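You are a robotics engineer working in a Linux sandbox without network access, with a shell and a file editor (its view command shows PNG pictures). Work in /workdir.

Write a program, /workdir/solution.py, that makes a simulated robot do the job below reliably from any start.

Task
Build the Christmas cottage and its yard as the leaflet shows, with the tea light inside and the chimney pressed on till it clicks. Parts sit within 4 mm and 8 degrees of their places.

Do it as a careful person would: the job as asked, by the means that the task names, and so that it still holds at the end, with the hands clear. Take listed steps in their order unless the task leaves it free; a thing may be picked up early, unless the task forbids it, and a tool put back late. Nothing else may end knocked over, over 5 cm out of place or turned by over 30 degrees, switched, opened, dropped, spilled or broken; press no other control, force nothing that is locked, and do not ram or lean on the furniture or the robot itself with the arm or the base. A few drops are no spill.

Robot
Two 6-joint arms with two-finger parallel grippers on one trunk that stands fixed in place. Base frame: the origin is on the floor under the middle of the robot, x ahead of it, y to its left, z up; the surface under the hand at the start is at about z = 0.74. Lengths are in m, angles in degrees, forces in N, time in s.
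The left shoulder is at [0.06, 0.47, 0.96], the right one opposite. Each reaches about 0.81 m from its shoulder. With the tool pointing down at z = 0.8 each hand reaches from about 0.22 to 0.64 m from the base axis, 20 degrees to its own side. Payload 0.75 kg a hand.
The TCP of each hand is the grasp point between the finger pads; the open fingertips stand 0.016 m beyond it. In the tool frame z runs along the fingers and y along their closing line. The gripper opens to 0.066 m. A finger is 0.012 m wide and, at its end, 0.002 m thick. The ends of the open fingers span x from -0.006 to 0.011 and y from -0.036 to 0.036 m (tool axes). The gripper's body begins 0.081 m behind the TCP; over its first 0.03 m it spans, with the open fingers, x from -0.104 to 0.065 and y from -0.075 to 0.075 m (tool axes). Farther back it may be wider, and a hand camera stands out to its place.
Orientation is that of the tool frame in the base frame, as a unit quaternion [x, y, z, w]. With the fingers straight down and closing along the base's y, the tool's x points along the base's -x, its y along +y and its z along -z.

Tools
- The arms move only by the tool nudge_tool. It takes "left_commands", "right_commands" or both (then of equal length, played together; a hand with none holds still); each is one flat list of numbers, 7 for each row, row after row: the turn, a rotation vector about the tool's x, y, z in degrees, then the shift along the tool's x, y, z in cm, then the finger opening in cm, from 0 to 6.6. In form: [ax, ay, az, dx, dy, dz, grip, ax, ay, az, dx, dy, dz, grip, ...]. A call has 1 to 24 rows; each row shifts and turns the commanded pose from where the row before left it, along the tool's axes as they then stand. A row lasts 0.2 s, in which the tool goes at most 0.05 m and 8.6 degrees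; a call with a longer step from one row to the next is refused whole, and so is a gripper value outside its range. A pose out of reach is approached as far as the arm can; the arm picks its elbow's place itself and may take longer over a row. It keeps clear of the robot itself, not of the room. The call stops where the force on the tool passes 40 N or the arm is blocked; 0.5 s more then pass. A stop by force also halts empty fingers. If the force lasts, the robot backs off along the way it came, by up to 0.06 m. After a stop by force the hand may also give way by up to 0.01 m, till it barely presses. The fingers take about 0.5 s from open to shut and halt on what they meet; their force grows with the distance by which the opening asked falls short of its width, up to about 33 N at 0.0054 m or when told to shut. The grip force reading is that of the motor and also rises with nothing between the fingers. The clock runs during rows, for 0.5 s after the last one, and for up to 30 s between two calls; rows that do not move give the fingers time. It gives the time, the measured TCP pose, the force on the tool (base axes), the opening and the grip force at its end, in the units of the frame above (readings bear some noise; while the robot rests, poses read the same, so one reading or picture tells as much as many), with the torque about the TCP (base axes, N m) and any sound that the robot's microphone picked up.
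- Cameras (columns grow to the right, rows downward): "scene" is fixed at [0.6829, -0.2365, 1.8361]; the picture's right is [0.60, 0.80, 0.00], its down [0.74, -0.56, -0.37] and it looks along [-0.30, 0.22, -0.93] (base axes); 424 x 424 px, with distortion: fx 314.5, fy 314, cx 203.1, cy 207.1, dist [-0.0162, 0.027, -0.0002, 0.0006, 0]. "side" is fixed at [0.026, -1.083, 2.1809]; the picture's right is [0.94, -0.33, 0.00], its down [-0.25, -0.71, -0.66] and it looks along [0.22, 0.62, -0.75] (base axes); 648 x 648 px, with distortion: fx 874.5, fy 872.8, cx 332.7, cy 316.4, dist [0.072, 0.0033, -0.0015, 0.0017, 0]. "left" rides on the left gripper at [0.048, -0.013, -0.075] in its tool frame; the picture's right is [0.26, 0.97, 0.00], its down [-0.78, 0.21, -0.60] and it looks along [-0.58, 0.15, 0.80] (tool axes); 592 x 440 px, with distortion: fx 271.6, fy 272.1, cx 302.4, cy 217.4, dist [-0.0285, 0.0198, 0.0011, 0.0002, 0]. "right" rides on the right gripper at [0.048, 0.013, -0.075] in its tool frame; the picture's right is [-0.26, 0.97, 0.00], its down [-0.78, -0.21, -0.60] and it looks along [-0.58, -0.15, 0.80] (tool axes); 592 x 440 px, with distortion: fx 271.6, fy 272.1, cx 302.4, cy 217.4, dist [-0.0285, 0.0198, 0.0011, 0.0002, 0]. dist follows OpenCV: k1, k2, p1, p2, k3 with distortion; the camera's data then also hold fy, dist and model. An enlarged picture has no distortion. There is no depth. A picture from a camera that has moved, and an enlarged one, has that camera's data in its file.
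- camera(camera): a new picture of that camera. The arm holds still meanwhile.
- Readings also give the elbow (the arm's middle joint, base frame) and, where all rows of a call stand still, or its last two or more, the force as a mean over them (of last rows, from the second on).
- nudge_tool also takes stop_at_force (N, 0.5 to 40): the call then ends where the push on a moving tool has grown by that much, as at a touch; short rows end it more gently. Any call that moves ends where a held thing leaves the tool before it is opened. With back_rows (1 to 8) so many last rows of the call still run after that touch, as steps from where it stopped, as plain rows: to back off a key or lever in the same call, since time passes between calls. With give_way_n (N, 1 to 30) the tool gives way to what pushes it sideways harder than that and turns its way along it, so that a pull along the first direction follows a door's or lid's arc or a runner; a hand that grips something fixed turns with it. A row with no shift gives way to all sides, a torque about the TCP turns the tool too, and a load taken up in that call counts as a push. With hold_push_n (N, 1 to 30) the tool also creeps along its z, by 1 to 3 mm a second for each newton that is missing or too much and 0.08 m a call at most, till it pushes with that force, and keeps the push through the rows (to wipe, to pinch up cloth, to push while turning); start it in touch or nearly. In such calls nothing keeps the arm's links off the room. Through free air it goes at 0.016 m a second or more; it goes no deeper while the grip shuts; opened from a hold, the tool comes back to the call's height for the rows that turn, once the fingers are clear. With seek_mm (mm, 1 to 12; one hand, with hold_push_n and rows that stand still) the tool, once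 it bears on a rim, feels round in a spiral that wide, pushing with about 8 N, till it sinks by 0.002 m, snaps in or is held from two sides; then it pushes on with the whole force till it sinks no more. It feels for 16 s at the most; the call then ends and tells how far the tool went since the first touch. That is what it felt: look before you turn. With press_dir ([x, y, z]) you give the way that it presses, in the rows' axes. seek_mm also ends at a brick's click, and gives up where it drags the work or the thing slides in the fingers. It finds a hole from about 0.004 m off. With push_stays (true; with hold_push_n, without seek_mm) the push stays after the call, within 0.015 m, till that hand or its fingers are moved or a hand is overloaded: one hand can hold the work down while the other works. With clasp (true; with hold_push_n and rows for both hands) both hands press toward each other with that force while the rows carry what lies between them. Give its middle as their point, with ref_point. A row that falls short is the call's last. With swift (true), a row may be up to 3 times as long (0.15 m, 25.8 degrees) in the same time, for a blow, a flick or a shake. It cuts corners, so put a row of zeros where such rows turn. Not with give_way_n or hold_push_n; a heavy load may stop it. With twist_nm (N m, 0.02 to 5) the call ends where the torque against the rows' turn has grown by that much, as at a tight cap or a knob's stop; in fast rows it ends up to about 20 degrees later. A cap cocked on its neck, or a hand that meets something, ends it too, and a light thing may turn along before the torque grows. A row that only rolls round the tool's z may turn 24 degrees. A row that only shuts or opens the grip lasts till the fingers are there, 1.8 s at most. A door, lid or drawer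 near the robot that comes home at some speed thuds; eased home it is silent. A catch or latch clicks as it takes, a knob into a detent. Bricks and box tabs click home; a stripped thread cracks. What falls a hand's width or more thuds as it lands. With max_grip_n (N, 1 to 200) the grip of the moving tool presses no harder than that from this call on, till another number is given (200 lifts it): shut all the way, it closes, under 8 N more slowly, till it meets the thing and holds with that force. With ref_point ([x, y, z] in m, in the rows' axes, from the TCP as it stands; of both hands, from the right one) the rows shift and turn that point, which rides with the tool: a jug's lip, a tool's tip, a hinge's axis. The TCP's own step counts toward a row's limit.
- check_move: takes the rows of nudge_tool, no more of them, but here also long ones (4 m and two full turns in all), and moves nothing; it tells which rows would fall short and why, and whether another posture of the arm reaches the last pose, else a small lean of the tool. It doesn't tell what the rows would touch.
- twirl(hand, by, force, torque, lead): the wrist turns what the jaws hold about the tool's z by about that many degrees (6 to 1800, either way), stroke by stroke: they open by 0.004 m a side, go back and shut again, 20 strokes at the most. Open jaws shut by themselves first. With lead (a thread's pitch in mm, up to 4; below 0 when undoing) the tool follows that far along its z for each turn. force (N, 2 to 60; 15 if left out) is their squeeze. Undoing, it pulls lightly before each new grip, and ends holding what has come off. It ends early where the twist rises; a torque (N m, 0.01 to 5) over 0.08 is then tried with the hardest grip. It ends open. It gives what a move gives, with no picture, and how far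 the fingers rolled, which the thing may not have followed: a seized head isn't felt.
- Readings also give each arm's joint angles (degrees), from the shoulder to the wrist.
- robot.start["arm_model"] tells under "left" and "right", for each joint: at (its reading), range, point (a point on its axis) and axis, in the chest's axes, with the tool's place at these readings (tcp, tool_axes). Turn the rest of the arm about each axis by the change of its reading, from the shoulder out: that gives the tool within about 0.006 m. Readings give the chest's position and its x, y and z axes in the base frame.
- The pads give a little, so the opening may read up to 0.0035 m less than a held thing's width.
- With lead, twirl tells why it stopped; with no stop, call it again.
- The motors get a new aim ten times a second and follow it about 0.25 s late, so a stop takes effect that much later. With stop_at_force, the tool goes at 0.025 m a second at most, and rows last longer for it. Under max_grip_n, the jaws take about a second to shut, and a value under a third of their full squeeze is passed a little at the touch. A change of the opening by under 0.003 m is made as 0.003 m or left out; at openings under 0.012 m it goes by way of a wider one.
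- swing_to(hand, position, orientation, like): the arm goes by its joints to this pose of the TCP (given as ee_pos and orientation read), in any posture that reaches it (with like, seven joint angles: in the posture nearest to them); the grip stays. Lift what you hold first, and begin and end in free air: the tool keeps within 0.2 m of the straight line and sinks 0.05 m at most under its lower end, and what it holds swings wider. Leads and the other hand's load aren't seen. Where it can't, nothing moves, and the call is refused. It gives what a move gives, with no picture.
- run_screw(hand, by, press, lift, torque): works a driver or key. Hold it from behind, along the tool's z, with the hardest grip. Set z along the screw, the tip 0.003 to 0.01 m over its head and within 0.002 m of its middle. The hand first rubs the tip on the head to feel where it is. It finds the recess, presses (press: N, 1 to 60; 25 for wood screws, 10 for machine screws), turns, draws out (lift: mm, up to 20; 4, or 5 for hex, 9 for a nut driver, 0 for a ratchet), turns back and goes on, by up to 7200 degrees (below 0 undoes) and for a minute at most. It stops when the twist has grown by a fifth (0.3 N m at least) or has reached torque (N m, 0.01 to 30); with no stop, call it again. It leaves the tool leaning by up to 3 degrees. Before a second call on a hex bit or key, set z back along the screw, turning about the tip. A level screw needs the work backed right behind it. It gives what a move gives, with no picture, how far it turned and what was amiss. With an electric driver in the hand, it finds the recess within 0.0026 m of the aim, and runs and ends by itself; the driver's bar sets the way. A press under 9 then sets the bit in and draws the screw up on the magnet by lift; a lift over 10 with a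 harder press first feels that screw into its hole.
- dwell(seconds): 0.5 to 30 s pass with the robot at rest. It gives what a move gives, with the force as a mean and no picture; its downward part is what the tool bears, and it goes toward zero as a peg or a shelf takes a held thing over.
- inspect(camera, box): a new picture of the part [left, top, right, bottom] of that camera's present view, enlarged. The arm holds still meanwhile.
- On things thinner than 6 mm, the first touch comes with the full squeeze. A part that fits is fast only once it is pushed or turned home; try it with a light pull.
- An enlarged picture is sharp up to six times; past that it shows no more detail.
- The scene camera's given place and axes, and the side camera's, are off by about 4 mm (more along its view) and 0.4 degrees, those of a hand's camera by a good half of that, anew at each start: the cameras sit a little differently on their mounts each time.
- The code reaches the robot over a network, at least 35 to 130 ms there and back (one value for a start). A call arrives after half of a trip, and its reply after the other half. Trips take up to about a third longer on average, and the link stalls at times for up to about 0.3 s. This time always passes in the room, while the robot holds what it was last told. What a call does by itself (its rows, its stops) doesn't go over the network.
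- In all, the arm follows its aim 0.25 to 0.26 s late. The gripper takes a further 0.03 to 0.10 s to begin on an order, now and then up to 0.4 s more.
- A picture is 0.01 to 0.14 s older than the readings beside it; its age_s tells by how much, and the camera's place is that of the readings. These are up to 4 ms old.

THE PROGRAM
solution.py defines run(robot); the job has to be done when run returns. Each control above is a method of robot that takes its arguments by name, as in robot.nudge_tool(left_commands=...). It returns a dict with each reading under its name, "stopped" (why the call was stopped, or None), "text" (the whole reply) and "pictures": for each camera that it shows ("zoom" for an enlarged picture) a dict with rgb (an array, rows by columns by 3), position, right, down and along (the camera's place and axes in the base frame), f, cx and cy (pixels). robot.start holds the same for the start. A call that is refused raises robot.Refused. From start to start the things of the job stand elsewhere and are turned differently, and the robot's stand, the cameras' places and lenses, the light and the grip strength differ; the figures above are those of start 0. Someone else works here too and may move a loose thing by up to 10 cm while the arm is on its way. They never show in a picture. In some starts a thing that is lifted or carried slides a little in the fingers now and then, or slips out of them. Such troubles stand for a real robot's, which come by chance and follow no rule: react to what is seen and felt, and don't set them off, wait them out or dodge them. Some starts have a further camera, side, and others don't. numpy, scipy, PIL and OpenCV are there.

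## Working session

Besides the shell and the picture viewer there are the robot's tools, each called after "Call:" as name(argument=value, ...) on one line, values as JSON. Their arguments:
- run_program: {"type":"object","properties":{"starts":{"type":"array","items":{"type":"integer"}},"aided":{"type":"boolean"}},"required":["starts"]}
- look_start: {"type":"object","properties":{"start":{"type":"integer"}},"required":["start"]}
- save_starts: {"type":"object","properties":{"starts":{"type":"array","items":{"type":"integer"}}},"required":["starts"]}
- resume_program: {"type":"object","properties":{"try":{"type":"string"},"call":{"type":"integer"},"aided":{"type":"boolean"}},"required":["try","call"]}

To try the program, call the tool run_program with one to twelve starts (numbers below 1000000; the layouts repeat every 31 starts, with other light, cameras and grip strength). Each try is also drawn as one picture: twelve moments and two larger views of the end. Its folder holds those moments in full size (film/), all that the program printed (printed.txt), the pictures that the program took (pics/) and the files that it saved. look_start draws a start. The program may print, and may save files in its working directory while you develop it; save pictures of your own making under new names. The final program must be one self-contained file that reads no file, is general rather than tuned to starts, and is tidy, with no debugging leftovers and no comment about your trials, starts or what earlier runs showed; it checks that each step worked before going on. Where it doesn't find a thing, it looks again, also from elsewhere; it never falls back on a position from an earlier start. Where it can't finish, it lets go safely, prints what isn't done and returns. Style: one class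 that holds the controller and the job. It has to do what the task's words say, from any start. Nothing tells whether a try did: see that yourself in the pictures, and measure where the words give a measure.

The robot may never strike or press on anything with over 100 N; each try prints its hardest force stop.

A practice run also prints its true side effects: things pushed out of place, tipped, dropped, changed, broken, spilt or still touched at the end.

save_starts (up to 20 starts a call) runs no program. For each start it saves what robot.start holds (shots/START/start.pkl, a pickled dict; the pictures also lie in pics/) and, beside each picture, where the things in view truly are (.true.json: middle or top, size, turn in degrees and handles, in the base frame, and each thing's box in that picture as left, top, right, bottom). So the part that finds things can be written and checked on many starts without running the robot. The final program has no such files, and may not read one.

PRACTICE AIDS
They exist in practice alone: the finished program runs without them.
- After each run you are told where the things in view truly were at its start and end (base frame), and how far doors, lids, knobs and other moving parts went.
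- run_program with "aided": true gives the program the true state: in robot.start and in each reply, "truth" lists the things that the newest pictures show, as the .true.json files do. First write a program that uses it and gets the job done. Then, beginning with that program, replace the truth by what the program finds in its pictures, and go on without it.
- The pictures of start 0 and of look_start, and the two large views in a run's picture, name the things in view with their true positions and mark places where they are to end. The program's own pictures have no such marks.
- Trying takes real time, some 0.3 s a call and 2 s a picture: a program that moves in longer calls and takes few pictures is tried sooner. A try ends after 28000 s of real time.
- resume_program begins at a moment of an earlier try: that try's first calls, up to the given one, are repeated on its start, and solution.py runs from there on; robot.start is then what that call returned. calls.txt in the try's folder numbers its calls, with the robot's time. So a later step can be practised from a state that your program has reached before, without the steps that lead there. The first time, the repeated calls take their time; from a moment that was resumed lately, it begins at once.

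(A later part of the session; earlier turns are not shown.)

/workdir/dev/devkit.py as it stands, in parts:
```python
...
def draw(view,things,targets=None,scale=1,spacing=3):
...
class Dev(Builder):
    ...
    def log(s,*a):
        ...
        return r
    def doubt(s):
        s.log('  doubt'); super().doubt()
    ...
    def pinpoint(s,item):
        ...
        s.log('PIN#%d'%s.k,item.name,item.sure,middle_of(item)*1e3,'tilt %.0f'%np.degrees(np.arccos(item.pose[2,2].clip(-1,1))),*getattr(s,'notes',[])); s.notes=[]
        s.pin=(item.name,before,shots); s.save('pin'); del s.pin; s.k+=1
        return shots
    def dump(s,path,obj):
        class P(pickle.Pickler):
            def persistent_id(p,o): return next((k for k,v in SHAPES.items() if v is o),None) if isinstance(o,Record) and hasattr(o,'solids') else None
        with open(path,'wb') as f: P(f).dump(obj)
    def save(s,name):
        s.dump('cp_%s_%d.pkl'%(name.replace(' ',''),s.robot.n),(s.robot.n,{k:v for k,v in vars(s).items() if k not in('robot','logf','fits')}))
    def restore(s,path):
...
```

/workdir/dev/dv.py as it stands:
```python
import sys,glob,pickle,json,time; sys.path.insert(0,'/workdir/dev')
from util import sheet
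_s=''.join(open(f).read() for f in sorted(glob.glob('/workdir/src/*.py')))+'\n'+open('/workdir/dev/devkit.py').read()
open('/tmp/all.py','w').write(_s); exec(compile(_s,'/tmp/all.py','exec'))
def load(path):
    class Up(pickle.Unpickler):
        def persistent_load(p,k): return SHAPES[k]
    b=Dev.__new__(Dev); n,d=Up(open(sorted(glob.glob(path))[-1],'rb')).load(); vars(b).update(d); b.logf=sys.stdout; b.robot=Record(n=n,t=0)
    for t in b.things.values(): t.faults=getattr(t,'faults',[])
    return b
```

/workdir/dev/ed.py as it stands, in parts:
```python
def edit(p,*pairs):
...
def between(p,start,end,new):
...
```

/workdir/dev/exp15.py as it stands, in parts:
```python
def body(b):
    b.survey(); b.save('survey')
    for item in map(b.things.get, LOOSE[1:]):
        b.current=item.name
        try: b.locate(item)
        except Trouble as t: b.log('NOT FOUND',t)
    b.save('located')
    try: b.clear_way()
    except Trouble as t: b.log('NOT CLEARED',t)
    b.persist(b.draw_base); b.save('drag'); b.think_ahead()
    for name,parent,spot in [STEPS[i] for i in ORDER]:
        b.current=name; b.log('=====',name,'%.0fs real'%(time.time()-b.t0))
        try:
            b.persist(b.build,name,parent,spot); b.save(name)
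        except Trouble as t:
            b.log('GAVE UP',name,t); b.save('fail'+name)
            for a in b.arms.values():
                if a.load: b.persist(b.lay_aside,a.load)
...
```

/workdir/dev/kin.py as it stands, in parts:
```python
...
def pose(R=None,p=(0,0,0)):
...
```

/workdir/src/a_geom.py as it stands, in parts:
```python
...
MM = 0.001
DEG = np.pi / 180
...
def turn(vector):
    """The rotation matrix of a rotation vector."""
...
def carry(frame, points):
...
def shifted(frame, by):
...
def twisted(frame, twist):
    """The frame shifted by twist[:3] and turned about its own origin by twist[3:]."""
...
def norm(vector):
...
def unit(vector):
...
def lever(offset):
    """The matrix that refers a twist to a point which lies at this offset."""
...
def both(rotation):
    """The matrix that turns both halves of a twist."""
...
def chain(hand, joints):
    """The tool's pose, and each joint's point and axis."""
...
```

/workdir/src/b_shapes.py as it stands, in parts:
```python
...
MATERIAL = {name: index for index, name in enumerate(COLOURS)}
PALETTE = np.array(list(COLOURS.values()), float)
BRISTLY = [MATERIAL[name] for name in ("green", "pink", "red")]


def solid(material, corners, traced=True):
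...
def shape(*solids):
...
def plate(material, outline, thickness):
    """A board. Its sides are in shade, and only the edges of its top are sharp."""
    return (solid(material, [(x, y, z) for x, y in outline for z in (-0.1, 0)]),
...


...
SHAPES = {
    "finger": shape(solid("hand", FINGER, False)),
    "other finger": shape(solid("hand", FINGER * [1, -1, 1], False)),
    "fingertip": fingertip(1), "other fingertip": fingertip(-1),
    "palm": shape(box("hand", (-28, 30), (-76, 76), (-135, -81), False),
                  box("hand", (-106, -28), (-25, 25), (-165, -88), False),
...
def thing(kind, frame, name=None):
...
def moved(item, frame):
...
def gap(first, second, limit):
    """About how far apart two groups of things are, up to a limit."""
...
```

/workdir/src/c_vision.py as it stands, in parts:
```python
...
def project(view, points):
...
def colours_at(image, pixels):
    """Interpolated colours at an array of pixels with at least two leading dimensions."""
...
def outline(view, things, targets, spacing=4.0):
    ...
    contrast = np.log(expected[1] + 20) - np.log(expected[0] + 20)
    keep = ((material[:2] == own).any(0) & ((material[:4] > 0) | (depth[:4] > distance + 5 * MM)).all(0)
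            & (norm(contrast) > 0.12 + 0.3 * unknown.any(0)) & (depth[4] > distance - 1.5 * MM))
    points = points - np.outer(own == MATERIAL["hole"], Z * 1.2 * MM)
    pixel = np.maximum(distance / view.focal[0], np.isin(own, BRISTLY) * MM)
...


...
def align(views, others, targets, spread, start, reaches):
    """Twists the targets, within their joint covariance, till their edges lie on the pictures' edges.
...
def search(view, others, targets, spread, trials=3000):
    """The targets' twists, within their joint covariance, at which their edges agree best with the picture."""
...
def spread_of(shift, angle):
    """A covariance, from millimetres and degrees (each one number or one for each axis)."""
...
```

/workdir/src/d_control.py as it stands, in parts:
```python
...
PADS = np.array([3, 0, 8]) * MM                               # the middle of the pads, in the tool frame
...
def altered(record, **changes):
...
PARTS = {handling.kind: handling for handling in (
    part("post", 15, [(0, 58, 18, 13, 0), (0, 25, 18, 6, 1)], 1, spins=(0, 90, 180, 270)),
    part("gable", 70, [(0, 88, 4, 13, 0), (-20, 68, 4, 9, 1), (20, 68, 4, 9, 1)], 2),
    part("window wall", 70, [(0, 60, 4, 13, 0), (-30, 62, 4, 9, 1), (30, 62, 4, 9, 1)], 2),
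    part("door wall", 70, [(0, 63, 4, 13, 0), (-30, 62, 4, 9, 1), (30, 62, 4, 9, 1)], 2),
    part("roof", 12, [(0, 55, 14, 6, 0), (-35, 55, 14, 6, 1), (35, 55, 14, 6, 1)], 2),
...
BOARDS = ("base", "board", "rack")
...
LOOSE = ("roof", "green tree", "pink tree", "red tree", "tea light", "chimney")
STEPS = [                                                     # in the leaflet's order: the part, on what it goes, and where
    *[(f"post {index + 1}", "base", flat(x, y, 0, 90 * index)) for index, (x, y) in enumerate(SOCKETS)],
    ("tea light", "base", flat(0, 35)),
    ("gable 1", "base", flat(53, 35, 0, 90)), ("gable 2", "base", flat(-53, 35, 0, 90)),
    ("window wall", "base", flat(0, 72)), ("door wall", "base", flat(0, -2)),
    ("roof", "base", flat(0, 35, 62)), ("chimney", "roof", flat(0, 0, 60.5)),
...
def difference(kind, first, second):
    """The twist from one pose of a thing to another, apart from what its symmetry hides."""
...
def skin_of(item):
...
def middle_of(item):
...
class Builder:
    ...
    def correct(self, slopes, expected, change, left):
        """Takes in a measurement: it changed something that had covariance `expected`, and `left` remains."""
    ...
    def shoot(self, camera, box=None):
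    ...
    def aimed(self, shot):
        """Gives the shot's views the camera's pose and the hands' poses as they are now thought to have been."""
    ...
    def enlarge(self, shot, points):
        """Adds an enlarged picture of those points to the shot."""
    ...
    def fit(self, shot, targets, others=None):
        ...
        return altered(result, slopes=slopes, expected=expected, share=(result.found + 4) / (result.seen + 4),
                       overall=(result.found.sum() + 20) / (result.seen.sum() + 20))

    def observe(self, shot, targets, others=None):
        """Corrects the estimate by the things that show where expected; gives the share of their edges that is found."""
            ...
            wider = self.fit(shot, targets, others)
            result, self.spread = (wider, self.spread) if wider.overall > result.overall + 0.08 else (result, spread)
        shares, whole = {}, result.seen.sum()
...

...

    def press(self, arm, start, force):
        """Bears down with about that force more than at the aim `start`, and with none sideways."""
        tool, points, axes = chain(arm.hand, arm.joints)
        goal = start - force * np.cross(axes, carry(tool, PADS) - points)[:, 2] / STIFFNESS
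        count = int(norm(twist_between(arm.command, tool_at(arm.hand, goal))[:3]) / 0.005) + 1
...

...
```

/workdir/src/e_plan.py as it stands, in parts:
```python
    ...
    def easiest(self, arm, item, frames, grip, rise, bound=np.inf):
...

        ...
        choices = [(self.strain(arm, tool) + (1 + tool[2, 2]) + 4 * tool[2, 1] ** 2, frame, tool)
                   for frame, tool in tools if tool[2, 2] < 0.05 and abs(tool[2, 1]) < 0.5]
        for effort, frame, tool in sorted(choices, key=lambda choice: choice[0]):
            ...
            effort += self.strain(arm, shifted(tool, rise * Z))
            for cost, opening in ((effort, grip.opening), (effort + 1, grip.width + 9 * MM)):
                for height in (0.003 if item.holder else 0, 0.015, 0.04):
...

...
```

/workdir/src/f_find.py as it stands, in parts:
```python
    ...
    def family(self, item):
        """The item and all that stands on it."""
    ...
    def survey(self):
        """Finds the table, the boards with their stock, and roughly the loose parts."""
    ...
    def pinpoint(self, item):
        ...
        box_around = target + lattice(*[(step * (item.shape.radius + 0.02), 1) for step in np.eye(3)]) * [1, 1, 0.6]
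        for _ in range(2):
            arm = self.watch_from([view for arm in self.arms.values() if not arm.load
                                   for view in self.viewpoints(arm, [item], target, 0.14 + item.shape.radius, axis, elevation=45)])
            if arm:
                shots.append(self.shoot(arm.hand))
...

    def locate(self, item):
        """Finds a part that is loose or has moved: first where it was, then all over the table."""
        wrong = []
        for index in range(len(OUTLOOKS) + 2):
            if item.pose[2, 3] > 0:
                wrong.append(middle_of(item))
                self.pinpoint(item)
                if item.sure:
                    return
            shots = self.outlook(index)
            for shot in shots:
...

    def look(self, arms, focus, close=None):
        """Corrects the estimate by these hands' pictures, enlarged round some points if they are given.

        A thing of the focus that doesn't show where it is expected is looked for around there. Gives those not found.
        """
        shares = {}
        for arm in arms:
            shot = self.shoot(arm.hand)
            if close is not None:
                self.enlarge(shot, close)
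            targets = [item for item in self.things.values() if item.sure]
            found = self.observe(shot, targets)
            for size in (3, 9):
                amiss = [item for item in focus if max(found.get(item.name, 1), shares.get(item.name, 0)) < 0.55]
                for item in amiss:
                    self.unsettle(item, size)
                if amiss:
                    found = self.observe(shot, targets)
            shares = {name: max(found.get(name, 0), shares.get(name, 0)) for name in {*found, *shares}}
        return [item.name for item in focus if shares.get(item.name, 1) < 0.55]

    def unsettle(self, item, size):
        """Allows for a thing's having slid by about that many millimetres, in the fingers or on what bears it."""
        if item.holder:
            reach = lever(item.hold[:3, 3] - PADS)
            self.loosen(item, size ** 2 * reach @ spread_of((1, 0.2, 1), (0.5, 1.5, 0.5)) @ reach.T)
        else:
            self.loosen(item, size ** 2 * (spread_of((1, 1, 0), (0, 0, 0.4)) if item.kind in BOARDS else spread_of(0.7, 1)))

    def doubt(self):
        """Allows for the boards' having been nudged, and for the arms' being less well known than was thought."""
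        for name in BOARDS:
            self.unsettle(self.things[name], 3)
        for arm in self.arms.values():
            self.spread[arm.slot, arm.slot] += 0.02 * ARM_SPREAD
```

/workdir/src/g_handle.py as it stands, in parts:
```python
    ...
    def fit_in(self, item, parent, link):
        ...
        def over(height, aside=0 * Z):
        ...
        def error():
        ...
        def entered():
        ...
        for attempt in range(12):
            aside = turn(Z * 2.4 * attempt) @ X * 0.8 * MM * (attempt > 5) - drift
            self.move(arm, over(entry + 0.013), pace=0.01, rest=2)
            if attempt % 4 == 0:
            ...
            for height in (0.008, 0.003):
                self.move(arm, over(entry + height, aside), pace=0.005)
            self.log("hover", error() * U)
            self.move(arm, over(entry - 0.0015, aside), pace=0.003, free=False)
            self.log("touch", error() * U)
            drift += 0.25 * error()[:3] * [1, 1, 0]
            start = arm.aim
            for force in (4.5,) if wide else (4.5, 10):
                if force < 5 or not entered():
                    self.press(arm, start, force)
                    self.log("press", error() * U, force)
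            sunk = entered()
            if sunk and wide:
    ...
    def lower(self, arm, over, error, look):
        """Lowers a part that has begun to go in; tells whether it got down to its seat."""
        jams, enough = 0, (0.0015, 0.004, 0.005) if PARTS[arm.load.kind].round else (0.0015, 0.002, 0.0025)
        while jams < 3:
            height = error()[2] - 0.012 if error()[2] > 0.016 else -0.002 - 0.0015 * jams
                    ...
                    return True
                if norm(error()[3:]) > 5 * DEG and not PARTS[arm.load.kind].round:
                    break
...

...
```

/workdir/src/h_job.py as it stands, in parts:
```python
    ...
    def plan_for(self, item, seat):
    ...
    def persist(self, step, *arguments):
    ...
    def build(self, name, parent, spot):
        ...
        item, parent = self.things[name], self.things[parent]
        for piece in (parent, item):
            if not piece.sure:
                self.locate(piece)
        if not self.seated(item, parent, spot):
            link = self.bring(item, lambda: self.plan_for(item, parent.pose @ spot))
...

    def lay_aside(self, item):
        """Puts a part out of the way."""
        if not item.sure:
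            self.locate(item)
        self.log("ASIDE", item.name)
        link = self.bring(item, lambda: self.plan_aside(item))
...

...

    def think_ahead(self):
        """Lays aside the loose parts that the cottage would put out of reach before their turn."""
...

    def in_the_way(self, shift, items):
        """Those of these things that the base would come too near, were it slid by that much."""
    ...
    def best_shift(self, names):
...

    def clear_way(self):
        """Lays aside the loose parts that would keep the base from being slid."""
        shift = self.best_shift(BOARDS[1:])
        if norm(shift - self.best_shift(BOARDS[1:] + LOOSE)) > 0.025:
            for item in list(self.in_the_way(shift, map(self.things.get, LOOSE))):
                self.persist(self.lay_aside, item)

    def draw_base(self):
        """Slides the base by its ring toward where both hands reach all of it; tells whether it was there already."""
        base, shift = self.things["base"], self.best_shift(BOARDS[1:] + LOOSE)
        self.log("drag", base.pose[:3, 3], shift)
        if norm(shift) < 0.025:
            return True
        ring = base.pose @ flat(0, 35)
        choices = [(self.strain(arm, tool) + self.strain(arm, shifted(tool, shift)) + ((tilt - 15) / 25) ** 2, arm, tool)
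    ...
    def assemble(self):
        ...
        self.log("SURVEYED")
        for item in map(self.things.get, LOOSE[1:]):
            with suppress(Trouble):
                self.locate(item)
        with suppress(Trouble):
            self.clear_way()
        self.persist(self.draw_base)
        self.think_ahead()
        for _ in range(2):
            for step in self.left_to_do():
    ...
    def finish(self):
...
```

```bash
cd /workdir/dev; cat > taps2.py <<'EOF'
import sys,glob,re,numpy as np
R=[]
for d in sorted(glob.glob(f'/workdir/runs/{int(sys.argv[1]):03d}_start*')):
    for l in open(d+'/log.txt'):
        if '=====' in l: name=re.sub(r' \d+s real','',l.split('===== ')[1].strip()); k=0
        m=re.search(r'\] press \[(.*)\] (\S+)',l)
        if not m: continue
        v=np.array(m[1].split(),float); e=15 if 'post' in name else 5 if 'tea' in name else 12
        if float(m[2])<5: p=v; k+=1
        elif k<5: R.append((e-p[2],d[-2:],name,np.hypot(*p[:2]),e-v[2],np.hypot(*(v-p)[:2])))
for r in sorted(R): print('depth %4.1f %s %-10s off %.1f -> depth %4.1f slid %.1f'%r)
EOF
python taps2.py 27
```

```text
depth -5.5 t7 red tree   off 1.1 -> depth -5.5 slid 0.0
depth -5.4 t7 red tree   off 2.4 -> depth -5.3 slid 0.2
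depth -5.4 t7 red tree   off 3.1 -> depth -5.4 slid 0.5
depth -2.2 t7 post 2     off 1.5 -> depth  5.1 slid 3.6
depth -1.7 10 snowman    off 0.3 -> depth -1.7 slid 0.3
depth -1.4 10 snowman    off 2.2 -> depth -1.6 slid 0.1
depth -1.0 10 snowman    off 3.0 -> depth  0.7 slid 6.7
depth -0.4 t3 post 1     off 2.8 -> depth -0.2 slid 0.7
depth -0.0 t3 post 4     off 2.5 -> depth  0.1 slid 2.0
depth  0.2 t3 post 1     off 0.9 -> depth  1.2 slid 5.1
depth  0.2 t7 post 1     off 0.5 -> depth  0.3 slid 0.7
depth  0.3 13 post 1     off 2.2 -> depth  0.3 slid 0.4
depth  0.3 t3 post 4     off 0.8 -> depth  1.1 slid 3.5
depth  0.4 t3 post 4     off 0.2 -> depth  1.0 slid 3.9
depth  0.5 14 post 1     off 1.3 -> depth  0.7 slid 2.2
depth  0.6 t3 post 1     off 0.8 -> depth  2.1 slid 5.7
depth  0.8 13 post 1     off 0.7 -> depth  9.9 slid 2.2
depth  0.8 11 post 2     off 1.3 -> depth  1.0 slid 0.3
depth  0.9 14 post 3     off 1.1 -> depth  1.3 slid 0.4
depth  0.9 t0 post 4     off 1.3 -> depth  8.1 slid 4.2
depth  1.2 t0 post 3     off 1.2 -> depth  1.3 slid 0.0
depth  1.2 t3 post 2     off 1.0 -> depth  8.6 slid 2.2
depth  1.3 13 post 3     off 1.1 -> depth  9.5 slid 4.4
depth  1.4 15 post 3     off 0.8 -> depth  8.2 slid 3.8
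depth  1.5 t3 post 4     off 0.8 -> depth  2.7 slid 5.6
depth  1.5 10 post 4     off 0.7 -> depth  6.8 slid 2.2
depth  1.5 15 post 4     off 0.8 -> depth  1.7 slid 0.2
depth  1.5 10 snowman    off 1.7 -> depth  4.8 slid 9.3
depth  1.5 14 post 4     off 0.8 -> depth  9.1 slid 4.7
depth  1.7 t7 post 1     off 1.0 -> depth  2.0 slid 1.3
depth  1.8 15 tea light  off 1.6 -> depth  3.4 slid 0.9
depth  1.9 13 post 1     off 0.1 -> depth  2.0 slid 1.8
depth  1.9 t3 post 3     off 0.6 -> depth  6.9 slid 3.4
depth  1.9 t0 post 2     off 0.3 -> depth  6.3 slid 3.2
depth  2.1 10 post 1     off 0.6 -> depth  2.3 slid 0.1
depth  2.1 10 post 1     off 1.0 -> depth 12.3 slid 3.5
depth  2.1 t7 post 1     off 0.2 -> depth  2.2 slid 0.1
depth  2.1 11 post 4     off 0.7 -> depth  7.1 slid 4.1
depth  2.1 14 chimney    off 1.7 -> depth 11.7 slid 7.6
depth  2.2 13 red tree   off 1.9 -> depth  2.3 slid 2.7
depth  2.2 15 post 4     off 0.2 -> depth  9.2 slid 1.2
depth  2.3 t7 pink tree  off 0.1 -> depth  7.4 slid 3.9
depth  2.4 10 tea light  off 1.2 -> depth  4.6 slid 1.0
depth  2.4 t0 green tree off 0.9 -> depth  9.6 slid 5.4
depth  2.5 14 tea light  off 1.0 -> depth  4.3 slid 1.3
depth  2.5 t3 post 1     off 1.0 -> depth  3.9 slid 4.5
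depth  2.6 10 post 3     off 0.7 -> depth  7.1 slid 0.9
depth  2.7 15 pink tree  off 0.3 -> depth 11.3 slid 6.1
depth  2.8 15 post 2     off 0.3 -> depth  7.3 slid 0.9
depth  3.2 t7 post 1     off 0.4 -> depth  8.8 slid 2.7
depth  3.2 10 post 2     off 0.5 -> depth  9.1 slid 3.5
depth  3.3 t7 pink tree  off 0.9 -> depth  7.0 slid 3.4
depth  3.3 15 pink tree  off 0.6 -> depth  6.9 slid 3.5
```

```bash
cd /workdir; python - <<'EOF'
import cv2,numpy as np
a=[cv2.imread('runs/027_start%d/see/%03d.jpg'%k)[:440,:592] for k in ((10,161),(0,157),(14,63),(14,66))]
cv2.imwrite('/tmp/s.png',np.vstack([np.hstack(a[:2]),np.hstack(a[2:])]))
EOF
```

```text
(no output)
```

View /tmp/s.png

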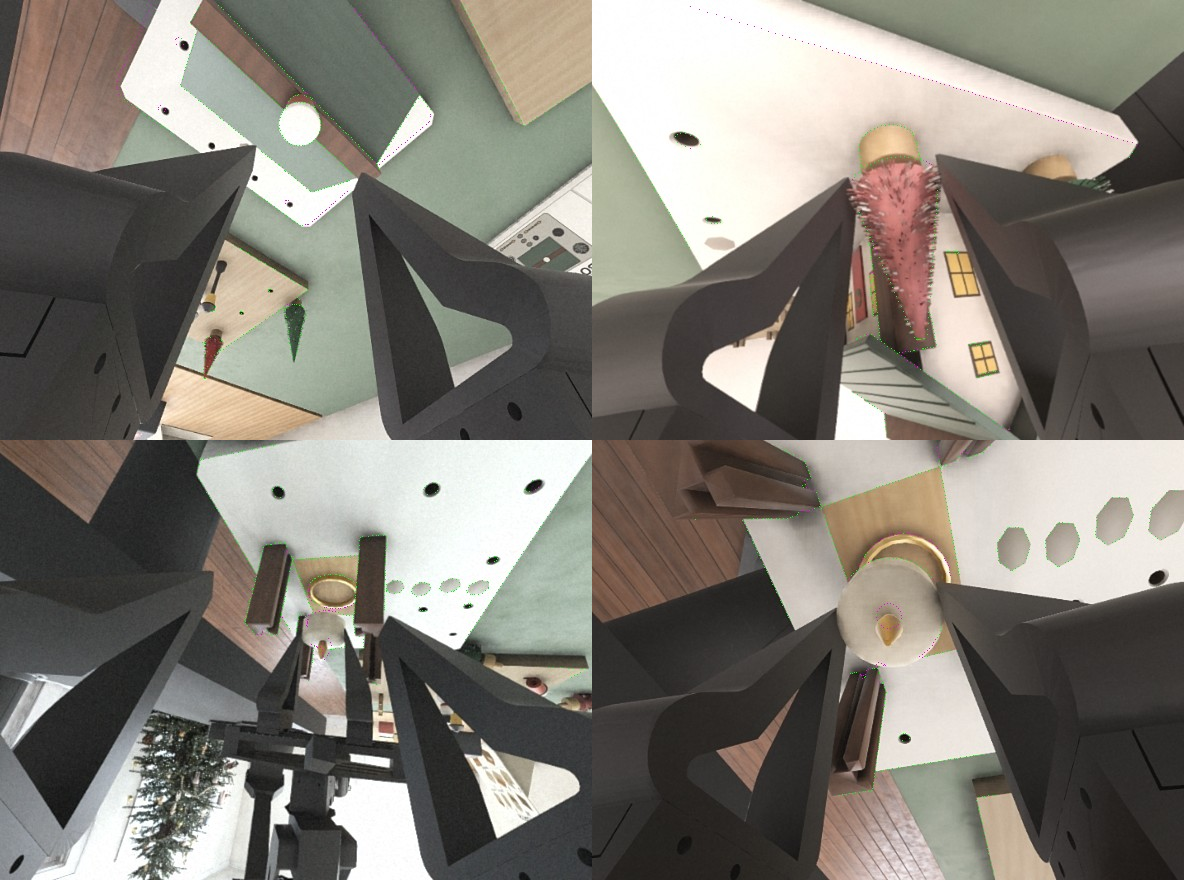

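```bash
cd /workdir/dev; cat > /tmp/e.py <<'EOF'
import sys; sys.path.insert(0,'/workdir/dev')
from ed import *
edit('src/b_shapes.py',('BRISTLY = [MATERIAL[name] for name in ("green", "pink", "red")]\n','BRISTLY = [MATERIAL[name] for name in ("green", "pink", "red")]\nSHADED = [MATERIAL[name] for name in ("board side", "snow side")]\n'),
 ("A board. Its sides are in shade, and","A board. Its sides are mostly in shade, and"))
edit('src/c_vision.py',("""    keep = ((material[:2] == own).any(0) &""","""    below = project(view, points - 0.01 * Z)
    side, top = colours_at(view.rgb, np.array([below, 2 * project(view, points) - below])).sum(2) if len(points) else (0, 0)
    keep = ((material[:2] == own).any(0) &"""),
 ("& (depth[4] > distance - 1.5 * MM))","& (depth[4] > distance - 1.5 * MM)\n            & ~(np.isin(material[:2], SHADED).any(0) & (side > 0.87 * top)))"))
edit('src/d_control.py',("if wider.overall > result.overall + 0.08 else","if wider.overall > max(result.overall + 0.1, 0.8) else"),
 ("overall=(result.found.sum() + 20) / (result.seen.sum() + 20))","overall=(result.found.sum() + 15) / (result.seen.sum() + 20))"))
between('src/f_find.py','    def look(self','    def unsettle','''    def look(self, arms, focus, close=None):
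        """Corrects the estimate by these hands' pictures, enlarged round some points if they are given.

        A thing of the focus that doesn't show well where it is expected is looked for around there. Gives those not found.
        """
        shares = {}
        for arm in arms:
            shot = self.shoot(arm.hand)
            if close is not None:
                self.enlarge(shot, close)
            found = self.observe(shot, [item for item in self.things.values() if item.sure])
            for item in focus:
                if max(found.get(item.name, 1), shares.get(item.name, 0)) < 0.75:
                    found[item.name] = self.seek(shot, item)
            shares = {name: max(found.get(name, 0), shares.get(name, 0)) for name in {*found, *shares}}
        return [item.name for item in focus if shares.get(item.name, 1) < 0.5]

    def seek(self, shot, item):
        """Searches ever wider for a thing, and takes a clearly better fit. Gives the share of its edges that is found."""
        if item.kind not in BOARDS:
            if len(shot.views) == 1:
                self.enlarge(shot, skin_of(item))
            shot = altered(shot, views=shot.views[::-1])
        best, spread = self.fit(shot, self.family(item)), self.spread.copy()
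        for size in (3, 6, 10):
            self.unsettle(item, size)
            result = self.fit(shot, self.family(item))
            if result.overall > max(best.overall + 0.1, 0.6):
                best, spread = result, self.spread.copy()
        self.spread = spread
        if best.overall >= 0.5:
            self.correct(best.slopes, best.expected, best.change, best.spread)
        return best.overall

''')
edit('src/d_control.py',('''    def press(self, arm, start, force):
        """Bears down with about that force more than at the aim `start`, and with none sideways."""
        tool, points, axes = chain(arm.hand, arm.joints)
''','''    def press(self, arm, start, force, depth=0):
        """Bears down with about that force more than at a depth under the aim `start`, and with none sideways."""
        tool, points, axes = chain(arm.hand, arm.joints)
        start = start - np.linalg.solve(np.c_[np.cross(axes, tool[:3, 3] - points), axes].T, np.r_[depth * Z, 0 * Z])
'''))
edit('src/g_handle.py',("""            start = arm.aim
            for force in (4.5,) if wide else (4.5, 10):
                if force < 5 or not entered():
                    self.press(arm, start, force)
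                    self.log("press", error() * U, force)
""","""            self.press(arm, arm.aim, 4, 0.5 * MM)
            self.log("press", error() * U, 4)
            if not (wide or entered()) and error()[2] < entry - 1.2 * MM and norm(error()[:2]) < 1.6 * MM + norm(aside):
                self.press(arm, arm.aim, 2.5, 2.5 * MM)
                self.log("press", error() * U, 10)
"""),
("""            aside = turn(Z * 2.4 * attempt) @ X * 0.8 * MM * (attempt > 5) - drift
""","""            closing = unit(arm.tool[:3, 1] * [1, 1, 0])
            aside = np.sqrt(max(attempt - 2, 0)) * MM * (1.2 * np.cos(2.4 * attempt) * np.cross(Z, closing)
                                                         + 0.7 * np.sin(2.4 * attempt) * closing)
"""),
("over(entry + height, aside)","over(entry + height, aside - drift)"),("over(entry - 0.0015, aside)","over(entry - 0.0015, aside - drift)"),
("drift += 0.25 * error()[:3] * [1, 1, 0]","drift += 0.25 * (error()[:3] - aside) * [1, 1, 0]"),
('''        jams, enough = 0, (0.0015, 0.004, 0.005) if PARTS[arm.load.kind].round else (0.0015, 0.002, 0.0025)
''','''        kind = PARTS[arm.load.kind]
        jams, enough = 0, (0.0015, 0.004, 0.005) if kind.round else (0.0015, 0.002, kind.entry / 4)
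'''),("and not PARTS[arm.load.kind].round:","and not kind.round:"))
edit('src/e_plan.py',("if tool[2, 2] < 0.05 and","if tool[2, 2] < (0.2 if item.holder else 0.05) and"),
 ("(effort + 1, grip.width + 9 * MM)):","(effort + 1, grip.width + 9 * MM), (effort + 4, grip.width + 4.5 * MM)):"))
between('src/h_job.py','    def think_ahead','    def in_the_way','''    def hemmed_in(self, shift):
        """The loose parts that the cottage would put out of reach before their turn, were the base slid by that much."""
        base, room, items = self.things["base"], self.fixed, []
        home, base.pose = base.pose, shifted(base.pose, shift)
        seats, built = {"base": base.pose}, []
        for name, parent, spot in STEPS:
            item, seats[name] = self.things[name], seats[parent] @ spot
            if name in LOOSE[1:] and gap([item], built + [base], 0.1) < 0.1:
                self.fixed = room + built
                plan = self.plan_for(item, seats[name])
                if not plan or plan.start.cost > 5:
                    items.append(item)
            built.append(thing(item.kind, seats[name]))
        self.fixed, base.pose = room, home
        return items

''')
between('src/h_job.py','    def clear_way','    def draw_base','''    def clear_way(self):
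        """Lays aside the loose parts that lean on the base, keep it from being slid, or would be hemmed in by it."""
        loose = [self.things[name] for name in LOOSE]
        for item in loose[1:]:
            with suppress(Trouble):
                self.locate(item)
        shift, free = self.best_shift(BOARDS[1:] + LOOSE), self.best_shift(BOARDS[1:])
        shift = free if norm(free - shift) > 0.025 else shift * (norm(shift) > 0.025)
        leaning = [item for item in loose[1:] if gap([self.things["base"]], [item], 0.003) < 0.003]
        for item in {item.name: item for item in (*leaning, *self.in_the_way(shift, loose), *self.hemmed_in(shift))}.values():
            with suppress(Trouble):
                self.persist(self.lay_aside, item)

''')
edit('src/h_job.py',("""        for item in map(self.things.get, LOOSE[1:]):
            with suppress(Trouble):
                self.locate(item)
        with suppress(Trouble):
            self.clear_way()
        self.persist(self.draw_base)
        self.think_ahead()
""","""        for _ in range(2):
            self.clear_way()
            self.persist(self.draw_base)
"""),
("""        for piece in (parent, item):
            if not piece.sure:
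                self.locate(piece)
""","""        self.locate(parent)
        self.locate(item)
"""),
("""        if not item.sure:
            self.locate(item)
        self.log("ASIDE\"""","""        self.locate(item)
        self.log("ASIDE\""""))
edit('src/f_find.py',("""            if item.pose[2, 3] > 0:
                wrong.append(middle_of(item))
                self.pinpoint(item)
                if item.sure:
                    return
""","""            if not item.sure and item.pose[2, 3] > 0:
                wrong.append(middle_of(item))
                self.pinpoint(item)
            if item.sure:
                return
"""),("Finds a part that is loose or has moved:","Finds a part unless its pose is known:"))
edit('dev/devkit.py',("def persistent_id(p,o): return next(","def persistent_id(p,o): return 'marks' if isinstance(o,np.ndarray) and o.ndim==2 and o.shape[1]==14 else next("),
 ("def persistent_load(p,k): return SHAPES[k]","def persistent_load(p,k): return SHAPES.get(k)"),
 ("s.pin=(item.name,before,shots); s.save('pin'); del s.pin; s.k+=1","s.k+=1\n        if not item.sure: s.pin=(item.name,before,shots); s.save('pin'); del s.pin"),
 ("if k not in('robot','logf','fits')","if k not in('robot','logf','fits','lastfit')+('moves',)*(name!='end')"),
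 ("""    def doubt(s):""","""    def seek(s,shot,item):
        n=len(s.fits); s.fits=[]; before=item.pose; got=super().seek(shot,item)
        s.log('  seek#%d'%s.k,item.name,*['%.2f/%d(%.1f)'%(r.overall,r.seen.sum(),norm(r.change[:3])*1e3) for r,_ in s.fits],'->',difference(item.kind,before,item.pose)*U)
        s.aimed(shot); cv2.imwrite('see/%03d.jpg'%s.k,np.hstack([draw(v,s.others(),[item])[:min(u.size[1] for u in shot.views)] for v in shot.views]),[1,90]); s.k+=1
        return got
    def recover(s):
        s.save('trouble'); super().recover()
    def doubt(s):"""))
edit('dev/dv.py',("return SHAPES[k]","return SHAPES.get(k)"))
open('/workdir/dev/exp15.py','w').write('''def body(b):
    b.survey(); b.save('survey')
    for _ in range(2):
        b.clear_way(); b.save('cleared'); b.persist(b.draw_base)
    b.save('drag')
    for name,parent,spot in [STEPS[i] for i in ORDER]:
        b.current=name; b.log('=====',name,'%.0fs real'%(time.time()-b.t0))
        try:
            b.persist(b.build,name,parent,spot); b.save(name)
        except Trouble as t:
            b.log('GAVE UP',name,t); b.save('fail'+name)
            for a in b.arms.values():
                if a.load: b.persist(b.lay_aside,a.load)
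    if len(ORDER)==18: b.persist(b.review)
    b.finish()
ORDER=list(range(18))
''')
EOF
python /tmp/e.py; cat t25.py; cat > t29.py <<'EOF'
# recovery of a held part that slid or pivoted, on saved enlarged views
from dv import *
class Up(pickle.Unpickler):
    def persistent_load(p,k): return SHAPES.get(k)
rng=np.random.default_rng(0); res={}
for f in sorted(glob.glob('../runs/027_start1[13]/see/*.pkl'))[int(sys.argv[1])::int(sys.argv[2])]:
    r=Up(open(f,'rb')).load()
    if not r.held: continue
    v=r.view; v.rgb=cv2.imdecode(v.rgb,1).astype(np.float32); it=r.things[r.held[0]]
    others=[t for t in r.things.values() if t is not it]+r.fixed
    fs=[h for h in v.hands if h.kind=='finger']; fg=min(fs,key=lambda h:norm(h.pose[:3,3]-middle_of(it))); R=fg.pose[:3,:3]
    own=norm(v.pose[:3,3]-fg.pose[:3,3])<.1
    pad=carry(fg.pose,PADS); L=lever(it.pose[:3,3]-pad)@both(R); S=L@spread_of((1,.2,1),(.5,1.5,.5))@L.T
    def fit(t,size):
        E=size**2*S+spread_of(.4,.2); c=search(v,others,[t],E); c=align([v],others,[t],E,c,(7,4)).change; a=align([v],others,[t],E,c,(5,2.5))
        return (a.found.sum()+15)/(a.seen.sum()+20),twisted(t.pose,a.change)
    s0,p0=fit(it,1); out=[]
    for tw in (np.zeros(6),np.r_[0,0,-.01,0,0,0],L@np.r_[0,0,0,0,20*DEG*rng.choice([-1,1]),0],L@np.r_[.005,0,0,0,0,0]):
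        t=moved(it,twisted(p0,tw)); best=fit(t,2); first=best[0]; tot=4
        if best[0]<.75:
            for size in (3,6,10):
                tot+=size**2; a=fit(t,tot**.5)
                if a[0]>max(best[0]+.1,.6): best=a
        e=norm(best[1][:3,3]-p0[:3,3])*1e3; out.append('%.2f>%.2f %4.1f%s'%(first,best[0],e,'*' if e>2.5 else ' '))
    print(f[17:],'%-11s'%it.name,'own' if own else 'oth','%.2f |'%s0,' | '.join(out),flush=True)
EOF
export OMP_NUM_THREADS=1 OPENBLAS_NUM_THREADS=1; (python t29.py 0 2 > /tmp/a.txt & python t29.py 1 2 > /tmp/b.txt; wait); cat /tmp/a.txt /tmp/b.txt | wc -l; cat /tmp/a.txt /tmp/b.txt | grep -c '\*'; cat /tmp/a.txt /tmp/b.txt | grep '\*' | sort | head -40
```

```text
from dv import *
class Up(pickle.Unpickler):
    def persistent_load(p,k): return SHAPES[k]
def shot(run,k):
    d=Up(open(f'/workdir/runs/{run}/see/%03d.pkl'%k,'rb')).load(); d.view.rgb=cv2.imdecode(d.view.rgb,1).astype(np.float32); return d
if __name__=='__main__':
  for k in (165,169,187):
    d=shot('025_start7',k); v=d.view; T=[t for n,t in d.things.items() if n not in d.held and t.pose[2,3]>0]; H=[d.things[n] for n in d.held]
    for size in ((1.5,.35),(4,1),(8,2)):
        S=np.vstack([lever(t.pose[:3,3]-v.pose[:3,3]) for t in T]); C=S@spread_of(*size)@S.T+np.kron(np.eye(len(T)),spread_of(.3,.2))
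        st=search(v,H+d.fixed,T,C); r=align([v],H+d.fixed,T,C,st,(9,7,4,2.5)); tw=np.linalg.lstsq(S,r.change,rcond=None)[0]
        print(k,size,'%d/%d'%(r.found.sum(),r.seen.sum()),tw*U)
  b=load('../runs/025_start7/cp_failpink*')
  for m in b.moves[-60::20]: print(m[0],m[4]/DEG)
  for f in ('cp_greentree','cp_failpink','cp_failred'):
    b=load(f'../runs/025_start7/{f}*'); a=b.arms['right']; print(a.error[:6]/DEG,a.error[6:12]*U,a.error[12:18]*U,a.error[18:]*U, np.sqrt(np.diag(b.spread[a.slot,a.slot]))[:6]/DEG)
89
48
11/see/036.pkl post 1      own 0.91 | 0.91>0.91  0.1  | 0.72>0.72  8.8* | 0.36>0.67  4.5* | 0.92>0.92  0.5 
11/see/043.pkl post 2      own 0.88 | 0.90>0.90  0.9  | 0.84>0.84  7.9* | 0.40>0.93  2.1  | 0.91>0.91  0.2 
11/see/050.pkl post 3      own 0.91 | 0.91>0.91  0.1  | 0.75>0.75  8.1* | 0.39>0.93  0.4  | 0.92>0.92  0.5 
11/see/066.pkl tea light   own 0.72 | 0.77>0.77  0.3  | 0.34>0.76  0.6  | 0.65>0.65  3.4* | 0.77>0.77  0.5 
11/see/075.pkl gable 1     own 0.95 | 0.95>0.95  0.4  | 0.84>0.84  9.5* | 0.66>0.86  2.5  | 0.94>0.94  0.9 
11/see/086.pkl gable 2     own 0.91 | 0.91>0.91  0.1  | 0.83>0.83  9.5* | 0.69>0.69 27.1* | 0.89>0.89  0.1 
11/see/097.pkl window wall own 0.85 | 0.91>0.91  0.1  | 0.72>0.91  0.8  | 0.46>0.84  4.8* | 0.74>0.91  0.7 
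11/see/121.pkl roof        oth 0.79 | 0.79>0.79  0.0  | 0.79>0.79  0.1  | 0.20>0.70  3.9* | 0.75>0.75  1.4 
11/see/144.pkl green tree  own 0.91 | 0.88>0.88  0.3  | 0.89>0.89  5.6* | 0.61>0.85  6.9* | 0.93>0.93  0.6 
11/see/150.pkl pink tree   own 0.85 | 0.85>0.85  0.3  | 0.36>0.83  0.2  | 0.51>0.79  3.5* | 0.84>0.84  0.1 
11/see/151.pkl pink tree   oth 0.86 | 0.92>0.92  0.2  | 0.80>0.80  7.7* | 0.64>0.88  2.5  | 0.81>0.81  4.7*
11/see/154.pkl pink tree   own 0.84 | 0.87>0.87  0.4  | 0.70>0.83  7.3* | 0.58>0.69 13.0* | 0.72>0.84  2.7*
11/see/160.pkl pink tree   own 0.86 | 0.88>0.88  1.5  | 0.71>0.86  8.2* | 0.29>0.83  3.6* | 0.79>0.79  1.9 
11/see/170.pkl red tree    own 0.87 | 0.87>0.87  0.3  | 0.60>0.90  2.4  | 0.76>0.76 21.6* | 0.85>0.85  3.6*
11/see/171.pkl red tree    oth 0.84 | 0.82>0.82  0.3  | 0.63>0.78  1.2  | 0.83>0.83 16.4* | 0.81>0.81  1.8 
11/see/173.pkl red tree    oth 0.88 | 0.89>0.89  0.5  | 0.68>0.82  2.8* | 0.88>0.88  8.7* | 0.89>0.89  3.9*
11/see/174.pkl red tree    own 0.91 | 0.90>0.90  0.2  | 0.59>0.82  6.1* | 0.65>0.65  5.3* | 0.91>0.91  0.3 
11/see/178.pkl red tree    own 0.89 | 0.87>0.87  0.7  | 0.67>0.78  4.3* | 0.54>0.54  8.9* | 0.87>0.87  1.5 
11/see/191.pkl snowman     own 0.88 | 0.86>0.86  0.2  | 0.29>0.29 10.2* | 0.37>0.63  6.8* | 0.87>0.87  0.5 
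11/see/193.pkl snowman     own 0.82 | 0.88>0.88  0.2  | 0.72>0.85  0.2  | 0.54>0.72  3.1* | 0.87>0.87  0.3 
11/see/208.pkl fence 1     oth 0.92 | 0.92>0.92  0.2  | 0.47>0.91  1.0  | 0.57>0.75  5.5* | 0.89>0.89  2.1 
11/see/217.pkl fence 2     own 0.87 | 0.87>0.87  0.1  | 0.64>0.80  8.4* | 0.56>0.56 10.8* | 0.84>0.84  0.8 
11/see/218.pkl fence 2     oth 0.92 | 0.92>0.92  0.0  | 0.25>0.25  9.8* | 0.55>0.91  0.2  | 0.88>0.88  3.5*
11/see/220.pkl fence 2     oth 0.71 | 0.71>0.71  0.1  | 0.43>0.71  8.8* | 0.45>0.45 11.3* | 0.69>0.69  4.8*
11/see/221.pkl fence 2     own 0.92 | 0.92>0.92  0.2  | 0.42>0.69  2.4  | 0.57>0.80  4.5* | 0.61>0.91  0.7 
11/see/223.pkl fence 2     own 0.92 | 0.92>0.92  0.2  | 0.51>0.87  2.9* | 0.51>0.92  0.5  | 0.87>0.87  1.1 
13/see/049.pkl post 2      own 0.90 | 0.90>0.90  0.1  | 0.75>0.75  8.4* | 0.36>0.89  1.7  | 0.87>0.87  1.5 
13/see/058.pkl post 3      own 0.89 | 0.89>0.89  0.1  | 0.81>0.81  7.9* | 0.41>0.89  1.4  | 0.91>0.91  0.6 
13/see/065.pkl post 4      own 0.93 | 0.93>0.93  0.0  | 0.75>0.75  8.3* | 0.42>0.92  1.1  | 0.87>0.87  0.1 
13/see/081.pkl gable 1     own 0.94 | 0.94>0.94  0.4  | 0.79>0.79  7.1* | 0.51>0.91  5.1* | 0.84>0.84  1.9 
13/see/101.pkl gable 2     own 0.95 | 0.95>0.95  0.4  | 0.83>0.83  9.6* | 0.43>0.64 21.6* | 0.94>0.94  0.3 
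13/see/112.pkl window wall own 0.92 | 0.92>0.92  0.1  | 0.75>0.75  9.4* | 0.52>0.64 15.5* | 0.90>0.90  0.8 
13/see/123.pkl door wall   own 0.87 | 0.90>0.90  0.1  | 0.79>0.79  9.5* | 0.46>0.64 12.1* | 0.63>0.87  0.3 
13/see/136.pkl roof        oth 0.84 | 0.84>0.84  0.1  | 0.32>0.84  0.2  | 0.21>0.21  7.3* | 0.84>0.84  0.2 
13/see/137.pkl roof        own 0.92 | 0.92>0.92  0.0  | 0.76>0.76  7.8* | 0.39>0.92  0.0  | 0.87>0.87  5.4*
13/see/147.pkl chimney     own 0.83 | 0.83>0.83  0.1  | 0.25>0.90  1.9  | 0.60>0.90  5.8* | 0.83>0.83  0.7 
13/see/150.pkl chimney     oth 0.85 | 0.84>0.84  0.1  | 0.44>0.88  0.6  | 0.68>0.93  3.5* | 0.94>0.94  4.2*
13/see/165.pkl green tree  own 0.90 | 0.88>0.88  0.5  | 0.61>0.88  3.6* | 0.82>0.82 25.0* | 0.87>0.87  3.7*
13/see/168.pkl green tree  oth 0.90 | 0.89>0.89  0.4  | 0.63>0.81  4.8* | 0.78>0.78  7.5* | 0.87>0.87  4.6*
13/see/172.pkl green tree  oth 0.91 | 0.91>0.91  0.2  | 0.62>0.88  1.1  | 0.44>0.44  8.2* | 0.90>0.90  0.4 
```

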